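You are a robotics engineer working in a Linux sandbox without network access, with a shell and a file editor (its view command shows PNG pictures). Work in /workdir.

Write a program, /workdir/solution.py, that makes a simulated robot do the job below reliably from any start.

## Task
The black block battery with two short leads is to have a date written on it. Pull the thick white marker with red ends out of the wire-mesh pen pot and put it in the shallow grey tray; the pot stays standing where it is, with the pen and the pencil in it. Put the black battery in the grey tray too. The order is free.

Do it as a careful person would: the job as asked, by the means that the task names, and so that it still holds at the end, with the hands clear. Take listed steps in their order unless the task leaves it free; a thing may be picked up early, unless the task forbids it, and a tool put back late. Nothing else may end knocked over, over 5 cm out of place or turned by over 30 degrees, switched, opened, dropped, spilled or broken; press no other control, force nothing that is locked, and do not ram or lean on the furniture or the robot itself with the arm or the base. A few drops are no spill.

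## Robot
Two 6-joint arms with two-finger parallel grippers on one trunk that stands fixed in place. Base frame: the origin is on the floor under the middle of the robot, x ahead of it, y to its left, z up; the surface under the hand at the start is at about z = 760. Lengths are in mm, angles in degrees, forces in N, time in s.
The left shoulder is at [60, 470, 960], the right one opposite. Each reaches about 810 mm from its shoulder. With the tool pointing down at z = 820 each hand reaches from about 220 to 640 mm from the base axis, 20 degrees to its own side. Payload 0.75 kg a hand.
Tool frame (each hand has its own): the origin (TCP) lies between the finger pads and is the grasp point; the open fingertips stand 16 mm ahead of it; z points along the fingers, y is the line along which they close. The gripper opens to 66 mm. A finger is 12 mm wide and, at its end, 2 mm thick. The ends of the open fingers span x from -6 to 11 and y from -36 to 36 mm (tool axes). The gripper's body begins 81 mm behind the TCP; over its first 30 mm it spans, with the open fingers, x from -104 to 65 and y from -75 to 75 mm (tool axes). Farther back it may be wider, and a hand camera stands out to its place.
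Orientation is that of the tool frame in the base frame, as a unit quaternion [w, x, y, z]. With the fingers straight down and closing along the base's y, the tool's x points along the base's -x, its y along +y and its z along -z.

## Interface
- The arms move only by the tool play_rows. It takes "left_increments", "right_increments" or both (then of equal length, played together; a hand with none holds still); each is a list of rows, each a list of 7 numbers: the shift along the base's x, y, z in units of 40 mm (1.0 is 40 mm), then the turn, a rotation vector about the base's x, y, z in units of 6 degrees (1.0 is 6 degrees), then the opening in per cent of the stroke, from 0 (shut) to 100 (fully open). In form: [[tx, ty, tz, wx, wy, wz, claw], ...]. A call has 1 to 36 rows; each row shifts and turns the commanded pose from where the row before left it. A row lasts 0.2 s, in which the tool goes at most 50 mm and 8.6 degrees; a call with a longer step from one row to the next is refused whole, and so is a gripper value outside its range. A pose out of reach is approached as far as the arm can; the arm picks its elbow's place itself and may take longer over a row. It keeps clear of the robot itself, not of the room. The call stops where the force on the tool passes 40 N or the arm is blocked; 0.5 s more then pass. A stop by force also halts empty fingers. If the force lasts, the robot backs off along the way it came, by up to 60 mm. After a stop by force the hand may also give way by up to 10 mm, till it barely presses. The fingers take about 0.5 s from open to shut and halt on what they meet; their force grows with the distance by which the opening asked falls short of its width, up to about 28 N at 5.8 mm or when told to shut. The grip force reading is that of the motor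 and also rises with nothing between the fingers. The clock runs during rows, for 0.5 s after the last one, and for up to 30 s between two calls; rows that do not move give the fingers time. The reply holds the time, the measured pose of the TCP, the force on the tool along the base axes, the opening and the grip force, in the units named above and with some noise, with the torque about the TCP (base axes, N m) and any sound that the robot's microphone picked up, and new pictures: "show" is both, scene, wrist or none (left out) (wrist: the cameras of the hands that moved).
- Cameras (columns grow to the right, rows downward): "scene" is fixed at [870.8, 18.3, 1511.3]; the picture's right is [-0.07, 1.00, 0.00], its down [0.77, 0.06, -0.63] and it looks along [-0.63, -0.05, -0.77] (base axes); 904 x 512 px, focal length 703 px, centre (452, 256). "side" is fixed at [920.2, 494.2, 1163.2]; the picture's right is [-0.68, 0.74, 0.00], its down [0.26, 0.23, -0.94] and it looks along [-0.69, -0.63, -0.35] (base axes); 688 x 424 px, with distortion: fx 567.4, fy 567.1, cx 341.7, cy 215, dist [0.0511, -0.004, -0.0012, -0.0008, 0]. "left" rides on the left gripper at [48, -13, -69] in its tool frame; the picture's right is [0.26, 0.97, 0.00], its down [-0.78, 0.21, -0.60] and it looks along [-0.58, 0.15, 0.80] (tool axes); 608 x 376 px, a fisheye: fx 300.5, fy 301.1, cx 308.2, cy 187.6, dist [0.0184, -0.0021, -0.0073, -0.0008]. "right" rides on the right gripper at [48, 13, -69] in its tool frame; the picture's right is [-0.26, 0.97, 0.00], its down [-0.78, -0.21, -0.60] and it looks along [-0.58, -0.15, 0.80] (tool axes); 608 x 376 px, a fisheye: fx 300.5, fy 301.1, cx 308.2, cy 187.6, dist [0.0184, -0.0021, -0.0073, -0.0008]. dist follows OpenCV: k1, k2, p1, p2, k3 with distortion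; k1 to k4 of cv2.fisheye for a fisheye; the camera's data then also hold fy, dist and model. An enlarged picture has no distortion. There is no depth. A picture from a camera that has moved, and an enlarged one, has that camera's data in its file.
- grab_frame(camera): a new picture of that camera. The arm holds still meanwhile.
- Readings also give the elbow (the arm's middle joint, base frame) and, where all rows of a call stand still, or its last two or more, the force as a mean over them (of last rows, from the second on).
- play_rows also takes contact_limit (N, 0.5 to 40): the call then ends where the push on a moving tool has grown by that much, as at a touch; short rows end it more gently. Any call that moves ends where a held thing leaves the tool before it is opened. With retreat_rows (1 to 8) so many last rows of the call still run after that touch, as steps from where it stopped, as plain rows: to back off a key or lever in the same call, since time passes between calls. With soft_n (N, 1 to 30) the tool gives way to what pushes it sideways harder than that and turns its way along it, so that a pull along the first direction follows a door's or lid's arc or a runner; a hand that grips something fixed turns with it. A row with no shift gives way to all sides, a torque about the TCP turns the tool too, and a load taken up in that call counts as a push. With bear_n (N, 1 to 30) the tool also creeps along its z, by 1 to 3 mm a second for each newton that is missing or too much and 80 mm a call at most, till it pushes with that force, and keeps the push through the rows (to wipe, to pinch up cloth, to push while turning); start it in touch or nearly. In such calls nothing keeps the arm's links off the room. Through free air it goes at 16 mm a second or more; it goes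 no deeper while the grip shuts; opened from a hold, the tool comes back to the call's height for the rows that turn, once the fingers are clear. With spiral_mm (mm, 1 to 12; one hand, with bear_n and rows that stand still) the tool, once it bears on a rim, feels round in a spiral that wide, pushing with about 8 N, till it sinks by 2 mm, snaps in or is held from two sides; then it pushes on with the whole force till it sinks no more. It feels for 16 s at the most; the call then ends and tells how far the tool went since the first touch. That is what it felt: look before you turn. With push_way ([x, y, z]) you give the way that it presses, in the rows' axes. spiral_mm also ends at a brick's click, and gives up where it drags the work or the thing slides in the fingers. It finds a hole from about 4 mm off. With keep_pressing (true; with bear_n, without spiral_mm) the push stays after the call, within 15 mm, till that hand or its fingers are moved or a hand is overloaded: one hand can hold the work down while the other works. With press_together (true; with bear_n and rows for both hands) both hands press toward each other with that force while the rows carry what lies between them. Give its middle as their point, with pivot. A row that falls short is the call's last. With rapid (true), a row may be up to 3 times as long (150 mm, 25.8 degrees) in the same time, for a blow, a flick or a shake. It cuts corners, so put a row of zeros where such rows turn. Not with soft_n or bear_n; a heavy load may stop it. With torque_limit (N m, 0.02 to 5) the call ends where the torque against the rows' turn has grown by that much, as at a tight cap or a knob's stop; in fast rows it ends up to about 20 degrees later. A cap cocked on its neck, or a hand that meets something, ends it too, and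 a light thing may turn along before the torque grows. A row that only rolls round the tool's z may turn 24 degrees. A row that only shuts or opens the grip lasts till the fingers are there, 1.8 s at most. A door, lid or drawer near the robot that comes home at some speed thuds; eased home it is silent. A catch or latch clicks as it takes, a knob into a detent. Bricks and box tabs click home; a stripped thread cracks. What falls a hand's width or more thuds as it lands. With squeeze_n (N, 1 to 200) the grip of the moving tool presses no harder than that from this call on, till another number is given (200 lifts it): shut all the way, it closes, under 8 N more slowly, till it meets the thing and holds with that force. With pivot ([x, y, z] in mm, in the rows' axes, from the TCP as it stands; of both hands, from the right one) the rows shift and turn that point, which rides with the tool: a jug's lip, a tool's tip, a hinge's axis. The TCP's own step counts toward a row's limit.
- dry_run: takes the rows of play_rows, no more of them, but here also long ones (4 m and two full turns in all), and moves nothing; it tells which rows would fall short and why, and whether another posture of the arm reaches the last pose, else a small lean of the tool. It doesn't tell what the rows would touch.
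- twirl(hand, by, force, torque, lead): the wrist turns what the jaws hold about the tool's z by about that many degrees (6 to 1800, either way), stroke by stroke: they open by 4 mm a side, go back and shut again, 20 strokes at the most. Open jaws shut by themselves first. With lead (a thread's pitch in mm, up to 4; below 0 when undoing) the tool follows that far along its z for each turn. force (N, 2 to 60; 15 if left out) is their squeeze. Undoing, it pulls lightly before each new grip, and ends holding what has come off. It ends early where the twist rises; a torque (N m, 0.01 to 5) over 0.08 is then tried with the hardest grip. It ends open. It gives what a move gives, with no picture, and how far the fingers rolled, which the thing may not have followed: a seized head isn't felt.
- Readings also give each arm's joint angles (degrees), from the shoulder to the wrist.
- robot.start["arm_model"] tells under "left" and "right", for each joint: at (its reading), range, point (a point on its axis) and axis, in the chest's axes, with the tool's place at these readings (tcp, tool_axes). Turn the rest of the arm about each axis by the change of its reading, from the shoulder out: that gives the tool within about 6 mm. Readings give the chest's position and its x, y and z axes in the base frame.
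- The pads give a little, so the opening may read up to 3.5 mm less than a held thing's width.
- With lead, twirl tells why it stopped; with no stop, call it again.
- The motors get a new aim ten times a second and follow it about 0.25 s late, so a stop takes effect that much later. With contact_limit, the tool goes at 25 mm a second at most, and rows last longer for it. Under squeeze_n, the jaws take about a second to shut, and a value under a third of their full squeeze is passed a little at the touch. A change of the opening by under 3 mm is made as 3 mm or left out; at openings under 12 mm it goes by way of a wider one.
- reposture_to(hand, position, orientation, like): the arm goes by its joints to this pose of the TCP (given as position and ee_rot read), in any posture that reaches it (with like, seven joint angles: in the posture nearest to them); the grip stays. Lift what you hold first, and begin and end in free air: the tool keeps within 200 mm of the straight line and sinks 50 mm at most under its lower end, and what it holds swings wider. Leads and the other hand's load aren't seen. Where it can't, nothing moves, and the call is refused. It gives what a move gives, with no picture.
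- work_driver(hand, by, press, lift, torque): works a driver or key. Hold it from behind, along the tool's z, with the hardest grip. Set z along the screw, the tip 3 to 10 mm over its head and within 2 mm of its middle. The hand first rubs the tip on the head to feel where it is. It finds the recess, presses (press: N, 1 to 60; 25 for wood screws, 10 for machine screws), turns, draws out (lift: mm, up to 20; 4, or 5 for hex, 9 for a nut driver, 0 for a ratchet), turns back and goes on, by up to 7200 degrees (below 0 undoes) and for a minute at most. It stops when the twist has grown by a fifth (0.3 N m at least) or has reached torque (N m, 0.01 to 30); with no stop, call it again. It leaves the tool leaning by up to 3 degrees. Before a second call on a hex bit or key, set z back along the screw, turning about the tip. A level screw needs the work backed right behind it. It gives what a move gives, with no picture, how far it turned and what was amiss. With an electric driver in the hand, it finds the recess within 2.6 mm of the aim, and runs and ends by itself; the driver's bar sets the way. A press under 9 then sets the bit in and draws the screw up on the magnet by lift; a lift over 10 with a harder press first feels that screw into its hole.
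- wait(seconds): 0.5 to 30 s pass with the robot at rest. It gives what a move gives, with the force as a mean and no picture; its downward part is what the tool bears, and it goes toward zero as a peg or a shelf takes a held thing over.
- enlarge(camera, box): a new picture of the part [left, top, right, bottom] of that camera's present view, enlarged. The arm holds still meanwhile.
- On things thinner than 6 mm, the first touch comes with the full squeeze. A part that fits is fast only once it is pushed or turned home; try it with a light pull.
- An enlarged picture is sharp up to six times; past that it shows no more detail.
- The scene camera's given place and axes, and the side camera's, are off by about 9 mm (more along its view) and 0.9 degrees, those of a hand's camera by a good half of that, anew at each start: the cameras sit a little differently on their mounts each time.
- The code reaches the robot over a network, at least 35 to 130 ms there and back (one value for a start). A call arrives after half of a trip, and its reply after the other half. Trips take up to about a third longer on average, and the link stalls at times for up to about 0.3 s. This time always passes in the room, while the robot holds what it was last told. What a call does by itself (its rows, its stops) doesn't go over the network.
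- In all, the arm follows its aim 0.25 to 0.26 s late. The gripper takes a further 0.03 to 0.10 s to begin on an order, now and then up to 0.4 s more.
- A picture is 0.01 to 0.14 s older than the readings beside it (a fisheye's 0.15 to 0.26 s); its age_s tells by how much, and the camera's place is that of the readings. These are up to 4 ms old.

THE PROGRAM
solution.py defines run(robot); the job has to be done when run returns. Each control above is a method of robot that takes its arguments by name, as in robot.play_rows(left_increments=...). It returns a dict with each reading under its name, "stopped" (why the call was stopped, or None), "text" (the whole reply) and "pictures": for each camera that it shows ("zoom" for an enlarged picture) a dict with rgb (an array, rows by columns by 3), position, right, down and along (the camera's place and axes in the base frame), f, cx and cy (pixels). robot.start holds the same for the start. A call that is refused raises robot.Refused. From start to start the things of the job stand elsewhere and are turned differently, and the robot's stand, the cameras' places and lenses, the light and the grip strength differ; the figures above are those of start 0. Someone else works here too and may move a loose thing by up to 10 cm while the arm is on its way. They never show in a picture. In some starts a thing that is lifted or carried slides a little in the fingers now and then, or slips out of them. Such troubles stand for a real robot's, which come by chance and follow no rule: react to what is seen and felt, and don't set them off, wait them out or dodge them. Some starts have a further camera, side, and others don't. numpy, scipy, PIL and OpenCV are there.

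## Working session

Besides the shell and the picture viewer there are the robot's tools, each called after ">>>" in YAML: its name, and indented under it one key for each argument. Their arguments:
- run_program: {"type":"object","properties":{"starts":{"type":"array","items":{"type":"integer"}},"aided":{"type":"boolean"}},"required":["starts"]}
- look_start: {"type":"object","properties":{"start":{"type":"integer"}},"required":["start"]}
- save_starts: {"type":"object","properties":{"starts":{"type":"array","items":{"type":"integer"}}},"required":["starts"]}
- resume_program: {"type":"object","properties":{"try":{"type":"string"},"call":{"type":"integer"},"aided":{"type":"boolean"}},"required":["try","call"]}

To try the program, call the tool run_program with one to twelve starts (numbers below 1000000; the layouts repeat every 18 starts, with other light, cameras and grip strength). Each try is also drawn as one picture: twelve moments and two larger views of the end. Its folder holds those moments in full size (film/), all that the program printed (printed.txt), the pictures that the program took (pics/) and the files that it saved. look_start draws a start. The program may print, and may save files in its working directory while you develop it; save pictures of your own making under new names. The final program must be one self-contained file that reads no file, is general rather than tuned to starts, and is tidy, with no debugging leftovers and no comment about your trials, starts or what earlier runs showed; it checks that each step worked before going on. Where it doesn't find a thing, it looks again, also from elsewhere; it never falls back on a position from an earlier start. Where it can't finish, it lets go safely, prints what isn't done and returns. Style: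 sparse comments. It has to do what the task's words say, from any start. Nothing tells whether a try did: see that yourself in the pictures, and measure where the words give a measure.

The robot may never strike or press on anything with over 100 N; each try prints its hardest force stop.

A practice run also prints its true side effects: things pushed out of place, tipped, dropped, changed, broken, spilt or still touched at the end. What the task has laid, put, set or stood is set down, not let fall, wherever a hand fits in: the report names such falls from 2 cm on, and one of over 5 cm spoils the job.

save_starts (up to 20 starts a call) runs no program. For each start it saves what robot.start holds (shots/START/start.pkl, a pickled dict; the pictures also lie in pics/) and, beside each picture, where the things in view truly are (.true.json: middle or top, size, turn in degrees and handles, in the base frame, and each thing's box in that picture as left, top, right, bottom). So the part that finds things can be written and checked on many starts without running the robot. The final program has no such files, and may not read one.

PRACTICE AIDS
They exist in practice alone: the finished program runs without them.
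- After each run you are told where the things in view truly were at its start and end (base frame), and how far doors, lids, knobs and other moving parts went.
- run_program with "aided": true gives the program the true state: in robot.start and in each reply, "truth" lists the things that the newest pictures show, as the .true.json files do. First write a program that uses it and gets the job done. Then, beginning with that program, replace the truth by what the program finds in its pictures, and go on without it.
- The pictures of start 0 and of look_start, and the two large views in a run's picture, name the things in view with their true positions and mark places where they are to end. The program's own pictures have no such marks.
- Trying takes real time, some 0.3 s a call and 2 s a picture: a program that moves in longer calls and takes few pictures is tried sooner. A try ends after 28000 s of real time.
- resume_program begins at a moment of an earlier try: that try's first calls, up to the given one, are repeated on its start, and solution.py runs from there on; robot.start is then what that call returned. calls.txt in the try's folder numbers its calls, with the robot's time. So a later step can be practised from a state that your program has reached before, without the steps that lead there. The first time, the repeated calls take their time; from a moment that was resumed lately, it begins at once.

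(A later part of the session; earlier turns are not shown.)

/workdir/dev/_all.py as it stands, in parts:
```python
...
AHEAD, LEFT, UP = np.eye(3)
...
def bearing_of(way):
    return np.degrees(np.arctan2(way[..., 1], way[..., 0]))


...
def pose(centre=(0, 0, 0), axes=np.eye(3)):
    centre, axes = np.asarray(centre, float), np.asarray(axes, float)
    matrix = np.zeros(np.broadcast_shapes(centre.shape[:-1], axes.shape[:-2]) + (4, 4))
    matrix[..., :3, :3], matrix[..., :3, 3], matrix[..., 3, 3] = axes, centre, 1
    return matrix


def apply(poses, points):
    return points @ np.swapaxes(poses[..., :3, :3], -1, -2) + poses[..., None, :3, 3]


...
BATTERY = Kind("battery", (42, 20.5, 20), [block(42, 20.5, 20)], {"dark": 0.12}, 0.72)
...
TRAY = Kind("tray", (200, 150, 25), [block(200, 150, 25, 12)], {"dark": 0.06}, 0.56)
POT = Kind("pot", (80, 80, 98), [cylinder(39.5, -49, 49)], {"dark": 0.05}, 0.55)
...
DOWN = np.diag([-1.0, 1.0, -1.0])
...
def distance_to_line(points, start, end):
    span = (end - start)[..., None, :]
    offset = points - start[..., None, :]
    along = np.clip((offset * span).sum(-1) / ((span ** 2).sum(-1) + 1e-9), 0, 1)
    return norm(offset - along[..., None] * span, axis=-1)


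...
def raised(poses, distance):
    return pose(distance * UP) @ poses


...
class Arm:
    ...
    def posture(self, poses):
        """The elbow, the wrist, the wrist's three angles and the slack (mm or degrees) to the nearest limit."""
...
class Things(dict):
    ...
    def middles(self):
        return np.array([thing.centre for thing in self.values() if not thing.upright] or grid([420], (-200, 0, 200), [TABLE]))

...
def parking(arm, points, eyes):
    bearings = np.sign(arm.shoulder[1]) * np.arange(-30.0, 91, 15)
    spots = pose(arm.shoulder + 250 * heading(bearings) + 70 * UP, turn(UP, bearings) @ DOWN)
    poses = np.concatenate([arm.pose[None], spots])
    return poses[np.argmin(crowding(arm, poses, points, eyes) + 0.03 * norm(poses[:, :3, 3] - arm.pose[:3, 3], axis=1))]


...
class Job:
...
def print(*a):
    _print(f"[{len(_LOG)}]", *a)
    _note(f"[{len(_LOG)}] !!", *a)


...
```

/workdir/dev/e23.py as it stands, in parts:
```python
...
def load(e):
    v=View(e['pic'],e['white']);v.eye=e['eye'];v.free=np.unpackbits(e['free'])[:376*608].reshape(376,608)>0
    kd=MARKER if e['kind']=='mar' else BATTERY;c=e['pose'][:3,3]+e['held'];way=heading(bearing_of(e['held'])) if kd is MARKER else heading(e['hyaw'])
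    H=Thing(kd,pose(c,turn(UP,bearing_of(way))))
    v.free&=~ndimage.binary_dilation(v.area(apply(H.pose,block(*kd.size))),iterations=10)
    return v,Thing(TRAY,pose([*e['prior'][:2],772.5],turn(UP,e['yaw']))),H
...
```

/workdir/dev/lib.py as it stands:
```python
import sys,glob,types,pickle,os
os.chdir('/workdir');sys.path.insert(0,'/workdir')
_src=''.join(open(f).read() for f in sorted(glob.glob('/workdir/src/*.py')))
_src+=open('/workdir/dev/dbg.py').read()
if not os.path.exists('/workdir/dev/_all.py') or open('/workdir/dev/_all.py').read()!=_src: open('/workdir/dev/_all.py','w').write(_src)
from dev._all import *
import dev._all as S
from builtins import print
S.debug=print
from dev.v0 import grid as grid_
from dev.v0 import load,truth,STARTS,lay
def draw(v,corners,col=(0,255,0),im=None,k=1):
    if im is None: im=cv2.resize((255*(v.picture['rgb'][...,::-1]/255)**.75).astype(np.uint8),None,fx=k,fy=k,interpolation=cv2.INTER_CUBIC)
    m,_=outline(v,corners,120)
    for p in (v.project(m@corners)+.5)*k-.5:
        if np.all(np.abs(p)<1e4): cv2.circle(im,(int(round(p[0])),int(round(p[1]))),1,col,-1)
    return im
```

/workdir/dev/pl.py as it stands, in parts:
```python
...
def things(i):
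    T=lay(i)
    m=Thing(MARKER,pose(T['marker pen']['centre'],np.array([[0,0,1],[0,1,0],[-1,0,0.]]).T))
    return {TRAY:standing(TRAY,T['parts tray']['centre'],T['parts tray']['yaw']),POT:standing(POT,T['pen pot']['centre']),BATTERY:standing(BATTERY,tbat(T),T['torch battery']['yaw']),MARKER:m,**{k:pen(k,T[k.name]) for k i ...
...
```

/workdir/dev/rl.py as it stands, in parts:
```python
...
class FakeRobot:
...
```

View /workdir/runs/033_start224/film.png

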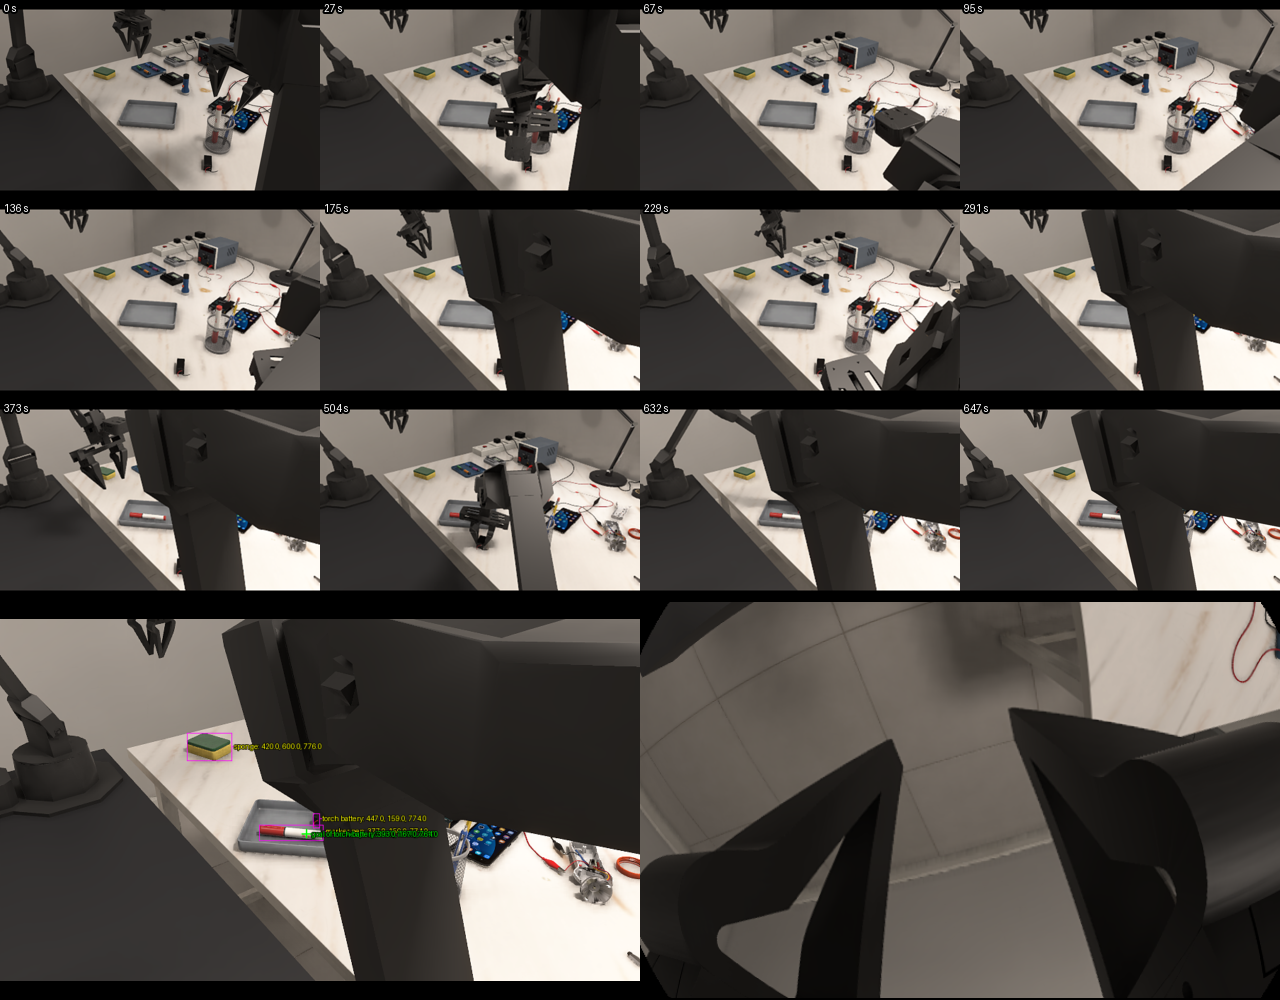

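```bash
cd /workdir && cat > dev/e32.py <<'E'
# parking against the scene cameras of all saved starts: how much of the work area do the parked arms hide
from pl import *
from rl import *
import os
ids=sorted(int(x) for x in os.listdir('shots'))
def hidden(arm,eye,pts):
    el,wr=arm.posture(arm.pose)[:2];J=[arm.shoulder-130*UP,arm.shoulder,el,wr,arm.pose[:3,3]]
    B=np.concatenate([np.linspace(a,b,14) for a,b in zip(J,J[1:])]+[np.linspace(wr,apply(arm.pose,[[-95,0,-110]])[0],6)])
    return distance_to_line(B,np.broadcast_to(eye,pts.shape),pts).min(1)
for i in ids+[224]:
    if i==224: st=FakeRobot('033_start224').start
    else: st=load(i)
    R=types.SimpleNamespace(start=st);J=Job(R);th=things(i%18);J.things.update(th);pts=np.array([th[k].centre for k in(TRAY,POT,BATTERY)])
    row=[]
    for arm in J.arms:
        arm.pose=raised(pose(th[BATTERY].centre,DOWN),120);arm.pose=parking(arm,J.things.middles(),J.eyes)
        row.append((round(bearing_of(arm.pose[:3,3]-arm.shoulder)),[hidden(arm,e,pts).round().astype(int).tolist() for e in J.eyes]))
    if min(min(r[1][0]) for r in row)<85: print(i,i%18,np.round(J.eyes).tolist(),row)
print(len(ids))
E
OMP_NUM_THREADS=1 python dev/e32.py
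```

```text
15 15 [[-137.0, 509.0, 1321.0], [867.0, -372.0, 1191.0]] [(90, [[47, 92, 117], [444, 674, 704]]), (-15, [[729, 502, 409], [482, 430, 382]])]
38 2 [[-135.0, -466.0, 1291.0], [568.0, 658.0, 1139.0]] [(0, [[440, 587, 727], [158, 162, 149]]), (-90, [[124, 85, 66], [680, 587, 432]])]
224 8 [[-52.0, -478.0, 1286.0], [912.0, -344.0, 1134.0]] [(15, [[454, 693, 698], [454, 693, 698]]), (-90, [[64, 29, 34], [688, 553, 464]])]
118
```

```bash
cd /workdir && wc -l src/*.py && cat src/d_arm.py
```

```text
  165 src/a_view.py
   64 src/b_fit.py
  339 src/c_find.py
  258 src/d_arm.py
  225 src/e_plan.py
  383 src/f_job.py
 1434 total


UPPER_ARM, FOREARM, HAND = 305.8, 300.1, 199.7
REACH = 585  # of the wrist; farther out, the joints' friction reads as a force that stops the arm
STROKE = 66.0
DOWN = np.diag([-1.0, 1.0, -1.0])
PAD = 2.5
FINGER = np.array([(PAD + side * x, y, z) for side in (-1, 1)
                   for x, y, z in ((4.9, 0.3, 16.8), (4.9, 2.1, 16.8), (15, 2.7, -15), (10.5, 18.2, -15))])
KNUCKLE = grid((-28, 32), (4, 32), (-45,))


class Setback(Exception):
    """A step did not work; the table has to be looked at again."""


def hand_boxes(opening):
    """The hand as boxes (lowest and highest corner) in the tool frame, mirrored in y."""
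    y = opening / 2
    return np.array([((-5, y, 8), (10, y + 6, 16.5)), ((-10, y, -3), (15, y + 12, 8)), ((-16, y, -20), (21, y + 21, -3)),
                     ((-26, y, -70), (30, y + 30, -20)), ((-21, 0, -99), (21, 76, -70)), ((20, 0, -95), (66, 28, -62)),
                     ((-110, 0, -135), (-20, 28, -85)), ((-35, 0, -230), (33, 42, -88))], float)


def body_box(kind):
    return np.array([(-0.5, 0, -0.5), (0.5, 0.5, 0.5)])[None] * kind.size


def clearance(poses, boxes, points):
    local = np.float32(apply(inv(poses), points))
    local[..., 1] = np.abs(local[..., 1])
    beyond = (np.maximum(np.maximum(low - local, local - high), 0) for low, high in np.float32(boxes))
    return np.sqrt(np.min([np.einsum("...i,...i", gap, gap).min(-1) for gap in beyond], 0))


def box_corners(boxes):
    return np.concatenate([grid((low[0], high[0]), (-high[1], high[1]), (low[2], high[2])) for low, high in boxes])


def lowest(poses, boxes):
    return apply(poses, box_corners(boxes))[..., 2].min(-1)


def distance_to_line(points, start, end):
    span = (end - start)[..., None, :]
    offset = points - start[..., None, :]
    along = np.clip((offset * span).sum(-1) / ((span ** 2).sum(-1) + 1e-9), 0, 1)
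    return norm(offset - along[..., None] * span, axis=-1)


def backed(poses, distance):
    return poses @ pose([0, 0, -distance])


def raised(poses, distance):
    return pose(distance * UP) @ poses


def turn_between(start, end):
    return Rotation.from_matrix(end[..., :3, :3] @ np.swapaxes(start[..., :3, :3], -1, -2)).as_rotvec(degrees=True)


def path(start, goal, shares, vias=(), spin=0):
    """Poses at these shares of the way, which swing the tool's z over and roll about it."""
    corners = np.array([start[:3, 3], *vias, goal[:3, 3]])
    run = np.append(0, np.cumsum(norm(np.diff(corners, axis=0), axis=1) + 1e-6))
    centres = np.stack([np.interp(shares * run[-1], run, column) for column in corners.T], 1)
    change = start[:3, :3].T @ goal[:3, :3]
    hinge, swing = unit(np.cross(UP, change[:, 2])), np.degrees(np.arccos(np.clip(change[2, 2], -1, 1)))
    rest = turn(hinge, -swing) @ change
    roll = bearing_of(rest[:, 0]) + spin
    return pose(centres, start[:3, :3] @ turn(hinge, shares * swing) @ turn(UP, shares * roll))


class Arm:
    def __init__(self, robot, side):
        self.robot, self.side = robot, side
        self.shoulder = np.add(robot.start["chest position"], robot.start["arm_model"][side]["point"][1])
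        self.opening, self.held, self.engaged, self.rise = STROKE, None, False, 0.0
        self.mount, self.mount_support, self.white = np.zeros(3), 0.0, None
        self.note(robot.start)

    def note(self, reply):
        w, x, y, z = reply[self.side + "_ee_rot"]
        self.pose = pose(reply[self.side + "_position"] + self.rise * UP, Rotation.from_quat([x, y, z, w]).as_matrix())
        self.width = reply[self.side + "_gripper_width"]
        self.leaning = reply[self.side + "_force"][2] > 11
        self.stopped, self.pictures = reply["stopped"], reply.get("pictures")

    def correct_height(self, change):
        """The hand is truly this much higher than was thought."""
        change = np.clip(self.rise + change, -25, 25) - self.rise
        self.rise += change
        self.pose = raised(self.pose, change)
        return change

    def grounded(self, seen, height):
        """A thing's known height tells how far the hand truly is above its reading."""
        return seen.moved(self.correct_height(height - seen.centre[2]) * UP)

    def posture(self, poses):
        """The elbow, the wrist, the wrist's three angles and the slack (mm or degrees) to the nearest limit."""
        wrist = backed(poses, HAND)[..., :3, 3]
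        span = wrist - self.shoulder
        reach = norm(span, axis=-1)
        rise, bearing = np.degrees(np.arcsin(span[..., 2] / reach)), bearing_of(span)
        cosine = (UPPER_ARM ** 2 + reach ** 2 - FOREARM ** 2) / (2 * UPPER_ARM * reach)
        upper = rise + np.degrees(np.arccos(cosine.clip(-1, 1)))
        elbow = self.shoulder + UPPER_ARM * (turn(UP, bearing) @ turn(LEFT, -upper))[..., 0]
        fall = np.degrees(np.arccos(unit(wrist - elbow)[..., 2]))
        hand = np.swapaxes(turn(UP, bearing) @ turn(LEFT, fall), -1, -2) @ poses[..., :3, :3]
        twist, bend, roll = angles = np.degrees([np.arctan2(hand[..., 1, 2], hand[..., 0, 2]),
                                                 np.arccos(hand[..., 2, 2].clip(-1, 1)),
                                                 np.arctan2(hand[..., 2, 1], -hand[..., 2, 0])])
        slack = np.min([REACH - reach, reach - 200, 3 * (upper - 9), 2 * (bend - 12), 2 * (125 - bend),
                        150 - np.abs(twist), 172 - np.abs(roll), 130 - np.abs(bearing)], 0)
        return elbow, wrist, angles, slack

    def links(self):
        """Convex bodies round the arm as it stands."""
        joints = [self.shoulder - 130 * UP, self.shoulder, *self.posture(self.pose)[:2]]
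        links = [np.vstack([joint + block(90, 90, 90) for joint in pair]) for pair in zip(joints, joints[1:])]
        return [*links, apply(self.pose, box_corners(hand_boxes(STROKE)))]

    def slack(self, poses):
        return self.posture(poses)[3]

    def gaps(self, poses, obstacles, opening, held=None):
        """The room that the hand, the forearm and a held thing have to each obstacle."""
        elbow, wrist = self.posture(poses)[:2]
        gaps = []
        for points in obstacles:
            gap = np.minimum(clearance(poses, hand_boxes(opening), points),
                             distance_to_line(points, elbow, wrist).min(-1) - 40)
            gaps.append(np.minimum(gap, clearance(poses @ held.pose, body_box(held.kind), points)) if held else gap)
        return np.array(gaps)

    def bottom(self, poses):
        hand = lowest(poses, hand_boxes(max(self.opening, self.width)))
        return np.minimum(hand, lowest(poses @ self.held.pose, body_box(self.held.kind))) if self.held else hand

    def play(self, poses, rest=1, **options):
        """Go through the poses, by steps from where the hand is measured to be."""
        poses = np.concatenate([self.pose[None], poses, *[poses[-1:]] * rest])
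        claw = np.full((len(poses) - 1, 1), 100 * self.opening / STROKE)
        rows = np.hstack([np.diff(poses[:, :3, 3], axis=0) / 40, turn_between(poses[:-1], poses[1:]) / 6, claw])
        for part in np.array_split(rows, -(-len(rows) // 36)):
            self.note(self.robot.play_rows(**{self.side + "_increments": part.tolist()}, **options))
            trace(self, poses[-1])  # DEBUG
            if self.held and self.width < self.held.kind.size[2] / 2:
                name, self.held = self.held.kind.name, None
                raise Setback(f"the {name} has slipped out of the fingers")
            if self.stopped:
                break

    def move(self, goal, step=20, vias=(), spin=0, **options):
        coarse = path(self.pose, goal, np.linspace(0, 1, 25), vias, spin)
        length = norm(np.diff(coarse[:, :3, 3], axis=0), axis=1).sum()
        angle = norm(turn_between(coarse[:-1], coarse[1:]), axis=1).sum()
        times = np.linspace(0, 1, 2 + int(max(length / step, angle / 5.5)))[1:]
        self.play(path(self.pose, goal, times - np.sin(2 * np.pi * times) / 15, vias, spin), **options)

    def settle(self, goal, within=3.0, tries=3, **how):
        """Move, and make up for what the soft joints leave short."""
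        for _ in range(tries):
            self.move(goal, **how)
            if self.stopped:
                raise Setback(f"the {self.side} arm was stopped on its way")
            there = norm(goal[:3, 3] - self.pose[:3, 3]) < within and norm(turn_between(goal, self.pose)) < within + 1
            if there or self.leaning:
                break
            how = {}
        if norm(goal[:3, 3] - self.pose[:3, 3]) > 35:
            raise Setback(f"the {self.side} arm did not get there")

    def travel(self, goal, obstacles, within=10.0):
        """Go by the shortest way that leaves room; a held thing is kept low."""
        a, b = self.pose[:3, 3], goal[:3, 3]
        ways = [[(a + b) / 2 + offset] for offset in grid(*[range(-160, 161, 80)] * 2, (0, 60))]
        ways += [[[*a[:2], z], [*b[:2], z]] for z in max(a[2], b[2]) + np.array([0, 50, 100, 160, 230])]
        shares = np.linspace(0, 1, 28)
        cheapest, choice = np.inf, None
        for vias, spin in product(ways, (0, -360, 360)):
            poses = path(self.pose, goal, shares, vias, spin)
            _, _, angles, slack = self.posture(poses)
            if np.abs(np.diff(angles)).max() > 60 or slack.min() < min(0, slack[0], slack[-1]) - 2:
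                continue
            length = norm(np.diff(poses[:, :3, 3], axis=0), axis=1).sum()
            cost = length + bool(self.held) * 3 * (poses[:, 2, 3] - TABLE).mean()
            if cost < cheapest:
                gaps = self.gaps(poses, obstacles, max(self.opening, self.width), self.held)
                gaps = np.vstack([gaps, self.bottom(poses) - TABLE])
                wanted = np.minimum(35, np.minimum(gaps[:, :1] + length / 2 * shares, gaps[:, -1:] + length / 2 * (1 - shares)))
                cost += (np.maximum(wanted - gaps, 0).max(1) ** 2).sum()
                if cost < cheapest:
                    cheapest, choice = cost, {"vias": vias, "spin": spin}
        debug("travel", self.side, a.round(), b.round(), round(cheapest, 0), choice and (np.round(choice["vias"]).tolist(), choice["spin"]))  # DEBUG
        if choice:
            self.settle(goal, within, step=28, **choice)
        else:
            self.reposture(goal)

    def reposture(self, goal):
        """Go by the joints, high over the table, where rows cannot turn the wrist round."""
        self.move(raised(self.pose, max(0, TABLE + 300 - self.pose[2, 3])))
        over = raised(goal, max(0, TABLE + 300 - goal[2, 3]))
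        x, y, z, w = Rotation.from_matrix(over[:3, :3]).as_quat().tolist()
        self.note(self.robot.reposture_to(hand=self.side, position=over[:3, 3].tolist(), orientation=[w, x, y, z]))
        self.settle(goal, 10)

    def feel_down(self):
        """Creep down till the hand, or what it holds, touches; tell whether it does."""
        while self.bottom(self.pose) > TABLE - 35:
            before = self.pose[2, 3]
            self.play(self.pose[None], rest=14, bear_n=3, push_way=[0, 0, -1])
            if before - self.pose[2, 3] < 8:
                return True
        return False

    def set_down(self, goal, leeway):
        """Lower what is held till it touches; tell whether that was about where it should."""
        self.settle(raised(goal, 26), 5, 2, step=8)
        touched = self.feel_down()
        debug("above", round(self.pose[2, 3] - goal[2, 3], 1))  # DEBUG
        return touched and self.pose[2, 3] - goal[2, 3] < leeway

    def release(self, opening):
        """Ease off before opening, so that the fingertips drag nothing along."""
        self.held, self.engaged = None, False
        self.play(raised(self.pose, 14)[None])
        self.grip(min(opening, STROKE))
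        self.move(raised(self.pose, 100), step=15)

    def grip(self, opening):
        self.opening = opening
        self.play(self.pose[None], rest=2)

    def fingers(self, shape, mount):
        """Both fingers in the base frame, as a camera sees them that sits this far off its given place."""
        return [apply(self.pose, (shape + [0, self.width / 2, 0]) * [1, side, 1] - mount) for side in (-1, 1)]

    def look(self):
        """A view of the hand camera, whose place on the hand is trued up by the fingers in it."""
        self.play(self.pose[None], rest=0, show="wrist")
        picture = self.pictures[self.side]
        view = View(picture, shift=self.rise * UP)
        if self.white is None or view.white.sum() > self.white.sum():
            self.white = view.white
        if self.mount_support < 0.55 and self.width > 40:
            for guess in [np.zeros(3), *grid((-6, 6), (-4, 4), (-6, 6))]:
                change, support = fit(view, view.dark, lambda by: self.fingers(FINGER, guess + by), (6, 6, 6), 6, 0.15)
                if support > self.mount_support:
                    self.mount, self.mount_support = guess + change, support
            debug("mount", self.side, self.mount.round(1), round(self.mount_support, 2))  # DEBUG
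        view = View(picture, self.white, self.pose[:3, :3] @ self.mount + self.rise * UP)
        for finger in self.fingers(FINGER, 0) + self.fingers(np.vstack([FINGER[FINGER[:, 2] < 0], KNUCKLE]), 0):
            view.free &= ~ndimage.binary_dilation(view.area(finger), iterations=4)
        return view
```

```bash
cd /workdir && cat src/e_plan.py
```

```text
GRIP_OPENING = 48.0
LEADS = 16  # how far they stand out from the battery
SHELF = grid([150, 185], range(-600, 601, 20), [835])


@dataclass(frozen=True)
class Grip:
    """A tool pose on a thing, and the tool's axes that set the thing down level."""
    arm: Arm
    pose: np.ndarray
    level: np.ndarray
    cost: float

    def like(self, other):
        return self.arm is other.arm and norm(turn_between(self.pose, other.pose)) < 22


def surface(thing):
    """Points that stand for a thing as an obstacle; a pot's reach up round its pens."""
    length, width, height = np.array(thing.kind.size) / 2
    if thing.kind is POT:
        rings = [(40, z) for z in (-45, -20, 5, 30, 49)] + [(42, 75), (42, 100), (44, 126), (22, 126)]
        return thing.centre + np.concatenate([radius * heading(np.arange(0, 360, 15)) + z * UP for radius, z in rings])
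    if thing.kind is TRAY:
        top = grid(np.linspace(-length, length, 21), np.linspace(-width, width, 16), [height])
        return apply(thing.pose, top[(np.abs(top[:, :2]) > (length - 1, width - 1)).any(1)])
    return apply(thing.pose, grid(np.linspace(-length, length, int(length / 6) + 1), (-width, width), (-height, height)))


class Things(dict):
    """The known things by their kinds, the table's bare places, and the bounds of whatever else is on it."""
    bare = clutter = np.zeros((0, 3))
    offset = 0  # how far the hands have shifted it all from where the fixed camera saw it

    def chart(self, view, links):
        """Something may stand wherever the table's top is hidden, as high as it stays hidden."""
        white = (view.level > 0.7) & ~((view.bluish > 0.08) & tray_grey(view))
        bare = share(from_above(view, white, TABLE), norm(STENCIL, axis=-1) < 50) > 0.97
        self.bare = PLAN[::4, ::4][bare[::4, ::4]]
        plain = (view.level > 0.55) & (np.ptp(view.tone, axis=2) < 0.25 * view.level)
        known = np.any([view.area(body) for body in [*map(surface, self.values()), *links]], 0)
        clear = ndimage.binary_erosion(plain, iterations=3, border_value=1) | ndimage.binary_dilation(known, iterations=20)
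        top = white | (TRAY in self and self[TRAY].area(view))
        hidden, bounds = from_above(view, top, TABLE)[::6, ::6].cumsum(0) > 2.5, []  # past the table's near edge
        for z in TABLE + np.array([15, 40, 65, 90]):
            hidden &= from_above(view, clear, z)[::6, ::6] < 0.5
            bounds.append(PLAN[::6, ::6][hidden & ~ndimage.binary_erosion(hidden)] + z * UP)
        bounds = np.concatenate(bounds[1:])
        self.clutter = bounds[apart(bounds[:, None], self.middles()).min(1) < 340]

    def middles(self):
        return np.array([thing.centre for thing in self.values() if not thing.upright] or grid([420], (-200, 0, 200), [TABLE]))

    def shift(self, by):
        by = by * (1, 1, 0)
        self.update({kind: thing.moved(by) for kind, thing in self.items()})
        self.bare, self.clutter, self.offset = self.bare + by, self.clutter + by, self.offset + by

    def margin(self, kind):
        return inside(self[TRAY], self[kind].pose, kind) if {kind, TRAY} <= self.keys() else -np.inf

    def stowed(self, kind):
        """What slopes next to a wall lies up on the rim."""
        return kind in self and self.margin(kind) > -6 + 70 * abs(self[kind].axis[2])

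    def obstacles(self, *but):
        return [*filter(len, [SHELF, self.clutter]), *(surface(thing) for kind, thing in self.items() if kind not in but)]

    def obstacles_round(self, thing):
        """Only a hand that takes the marker out of the pot may go in among the pens."""
        if not thing.upright:
            return self.obstacles(thing.kind, PEN, PENCIL)
        pot = surface(self[POT])
        return self.obstacles(MARKER, POT) + [pot[pot[:, 2] < POT_RIM + 1]]


def lack(values, wanted):
    return np.maximum(wanted - values, 0)


def tool_axes(closing, pitch):
    """The fingers close along these lines, and point down but for a pitch about them."""
    pointing = (turn(closing, pitch) @ unit(closing * closing[:, 2:] - UP)[..., None])[..., 0]
    return np.stack([np.cross(closing, pointing), closing, pointing], -1)


def grips_from_above(thing):
    """Tool poses on a thing that lies on its side, their levelled axes and costs."""
    bearings = bearing_of(thing.axis) + np.array([-90, 90])
    skews, shifts = (range(-36, 37, 12), (0, -8, 8)) if thing.kind is BATTERY else ((0,), range(-45, 46, 15))
    bearing, skew, roll, pitch, shift = grid(bearings, skews, range(-16, 17, 8), range(-40, 41, 8), shifts).T
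    axes = tool_axes(unit(heading(bearing + skew) + np.tan(np.radians(roll))[:, None] * UP), pitch)
    poses = pose(thing.centre + shift[:, None] * thing.axis, axes) @ pose([-PAD, 0, -9])
    underside = thing.centre[2] + shift * thing.axis[2] - thing.kind.size[2] / 2
    poses[:, 2, 3] += underside + 2.5 - lowest(poses, hand_boxes(GRIP_OPENING)[:1])
    slope = np.degrees(np.arcsin(thing.axis[2]))
    cost = np.abs([skew, roll, pitch, shift]).T @ (0.9, 1.2, 0.3, 34 / thing.kind.size[0])
    cost += lack(32, np.abs(pitch)) + 5 * lack(24, np.abs(skew))
    return poses, turn(unit(np.cross(UP, thing.axis)), slope) @ axes, cost


def grips_from_beside(marker):
    """Tool poses across the top of a standing marker, the axes that lay it flat, foot first, and costs."""
    spin, pitch, depth = grid(range(0, 360, 10), range(-80, 81, 6), (15, 19, 23)).T
    closing = turn(marker.axis, spin) @ marker.pose[:3, 1]
    axes = tool_axes(closing, pitch)
    slant = np.degrees(np.arccos(-axes[:, :, 2] @ marker.axis))
    poses = pose(marker.centre + (MARKER.size[0] / 2 - depth)[:, None] * marker.axis, axes) @ pose([-PAD, 0, -6])
    up = -unit(axes[:, :, 2] + np.cos(np.radians(slant))[:, None] * marker.axis)
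    flat = np.stack([np.broadcast_to(marker.axis, up.shape), np.cross(up, marker.axis), up], 1)
    cost = 40 * np.abs(closing[:, 2]) + 0.3 * np.abs(slant - 66) + 1.5 * (23 - depth)
    usable = (slant > 50) & (slant < 85) & (np.abs(closing[:, 2]) < 0.45)
    return poses[usable], (turn(LEFT, -4) @ flat @ axes)[usable], cost[usable]


def grips(arm, thing, things):
    """The grips that the arm can take, the easiest first."""
    poses, levels, cost = grips_from_beside(thing) if thing.upright else grips_from_above(thing)
    lift = 140 if thing.upright else carrying_height(thing.kind)
    slack = np.min([arm.slack(stage) for stage in (poses, backed(poses, 110), raised(poses, lift))], 0)
    able = slack > 3
    if not able.any():
        return []
    poses, levels, cost = poses[able], levels[able], cost[able] + 0.8 * lack(slack[able], 25)
    gaps = np.min([arm.gaps(backed(poses, back), things.obstacles_round(thing), GRIP_OPENING) for back in (0, 40, 80, 120)], 0)
    cost += (0.8 * lack(gaps, 28) + 3 * lack(gaps, 7) + 100 * (gaps < 1)).sum(0)
    return [Grip(arm, poses[i], levels[i], cost[i]) for i in np.argsort(cost)]


def vantage(tool, thing):
    """A pose short of a grip, from which the hand camera has the thing in view."""
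    middle = (inv(tool) @ thing.pose)[0, 3]
    return tool @ pose([middle + 58 if thing.kind is MARKER and not thing.upright else 15, 0, -110])


def squeezed(thing, tool):
    """The thing in the tool frame, once the pads have lined it up between them."""
    held = Thing(thing.kind, inv(tool) @ thing.pose)
    held = held.moved(0, unit(np.cross(LEFT, held.axis)) * np.degrees(np.arcsin(held.axis[1])))
    return held.moved(-held.centre[1] * LEFT)


def inside(tray, poses, kind):
    """How far the thing at these poses keeps within the tray's walls."""
    corners = apply(inv(tray.pose) @ poses, block(*kind.size))
    return (TRAY_FLOOR - np.abs(corners[..., :2])).min((-1, -2))


def carrying_height(kind):
    """A long thing hangs lower if it swings in the fingers."""
    return 31 + 0.44 * kind.size[0]


def release_opening(kind):
    return kind.size[1] + 14


def rest(grip, held, things, to_tray):
    """The cost and tool pose of the best way to set the held thing down.

    That is in the tray, or else at one of the bare places, where the other arm can take it.
    """
    arm, tray, kind = grip.arm, things[TRAY], held.kind
    if to_tray:
        places = apply(tray.pose, grid(range(-70, 71, 14), range(-48, 49, 12), [0]))
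    else:
        places = things.bare[apart(things.bare, arm.shoulder) < 700]
        places = places[np.argsort(apart(places, arm.shoulder * (1, -1, 1)))[:150]]
    turns = pose(axes=turn(UP, np.arange(0, 360, 7.5)) @ grip.level)
    turns[:, :2, 3] = -(turns @ held.pose)[:, :2, 3]
    bottom = np.minimum(lowest(turns @ held.pose, body_box(kind)) + 4 * (kind is MARKER), lowest(turns, hand_boxes(kind.size[1])))
    turns[:, 2, 3] = (FLOOR if to_tray else TABLE) - bottom
    poses = (pose(places * (1, 1, 0))[:, None] @ turns).reshape(-1, 4, 4)
    _, _, angles, slack = arm.posture(poses)
    slack = np.minimum(slack, arm.slack(raised(poses, carrying_height(kind))))
    cost = 0.8 * lack(slack, 25) + np.where(slack > 3, 0, np.inf)
    cost += 0.03 * lack(150, np.abs(angles.T - arm.posture(grip.pose)[2]).max(1))
    if to_tray:
        margin = inside(tray, poses @ held.pose, kind)
        cost += 1.2 * lack(margin, 20 + LEADS if kind is BATTERY else 26) + np.where(margin > 8, 0, np.inf)
        if kind is BATTERY:
            cost += lack(np.abs((inv(tray.pose) @ poses @ held.pose)[:, :2, 3]), (45, 32)) @ (0.2, 0.6)
    else:
        cost += 0.6 * lack(550, apart((poses @ held.pose)[:, :3, 3], arm.shoulder * (1, -1, 1)))
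    around = [surface(tray), *things.obstacles(kind, TRAY)]
    found = np.inf, None
    for batch in np.array_split(np.argsort(cost), len(cost) // 100 + 1):
        if not len(batch) or cost[batch[0]] >= found[0]:
            break
        gaps = arm.gaps(poses[batch], around, release_opening(kind), held)
        total = cost[batch] + (0.8 * lack(gaps, 24) + 3 * lack(gaps, 8) + 100 * (gaps < 1)).sum(0)
        total += 0.4 * lack(gaps[1:].min(0), 42)
        if total.min() < found[0]:
            found = total.min(), poses[batch[total.argmin()]]
    return found


def lookout(arm, view, tray, obstacles, z):
    """A pose at this height, with the hand turned as it is, from which its camera shows more of the tray."""
    steps = range(-160, 161, 20)
    shifts = grid(steps, steps, [z - arm.pose[2, 3]])
    poses, shown = pose(shifts) @ arm.pose, third_wall(view, pose(-shifts) @ tray.pose).clip(0, 60)
    gaps = arm.gaps(poses, obstacles, arm.width, arm.held)
    cost = 0.15 * norm(shifts, axis=1) + 10 * lack(arm.slack(poses), 8) + 4 * lack(gaps, 35).sum(0)
    return poses[np.argmin(cost - ndimage.uniform_filter(shown.reshape(len(steps), -1), 3).ravel())]


def crowding(arm, poses, points, eyes):
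    """How much the arm at these poses is in the way of work at the points, and of the cameras' sight of them."""
    elbow, wrist = arm.posture(poses)[:2]
    bracket = apply(poses, [[-85, 0, -110]])[:, 0]
    body = np.stack([(arm.shoulder + elbow) / 2, elbow, (elbow + wrist) / 2, wrist, bracket, poses[:, :3, 3]], 1)
    cost = 3 * lack(apart(body[:, :, None], points).min((1, 2)), 330)
    for weight, eye in zip((3, 1), eyes):
        cost += weight * np.mean([lack(distance_to_line(body, eye, point).min(1), 130) for point in points], 0)
    return cost


def parking(arm, points, eyes):
    bearings = np.sign(arm.shoulder[1]) * np.arange(-30.0, 91, 15)
    spots = pose(arm.shoulder + 250 * heading(bearings) + 70 * UP, turn(UP, bearings) @ DOWN)
    poses = np.concatenate([arm.pose[None], spots])
    return poses[np.argmin(crowding(arm, poses, points, eyes) + 0.03 * norm(poses[:, :3, 3] - arm.pose[:3, 3], axis=1))]
```

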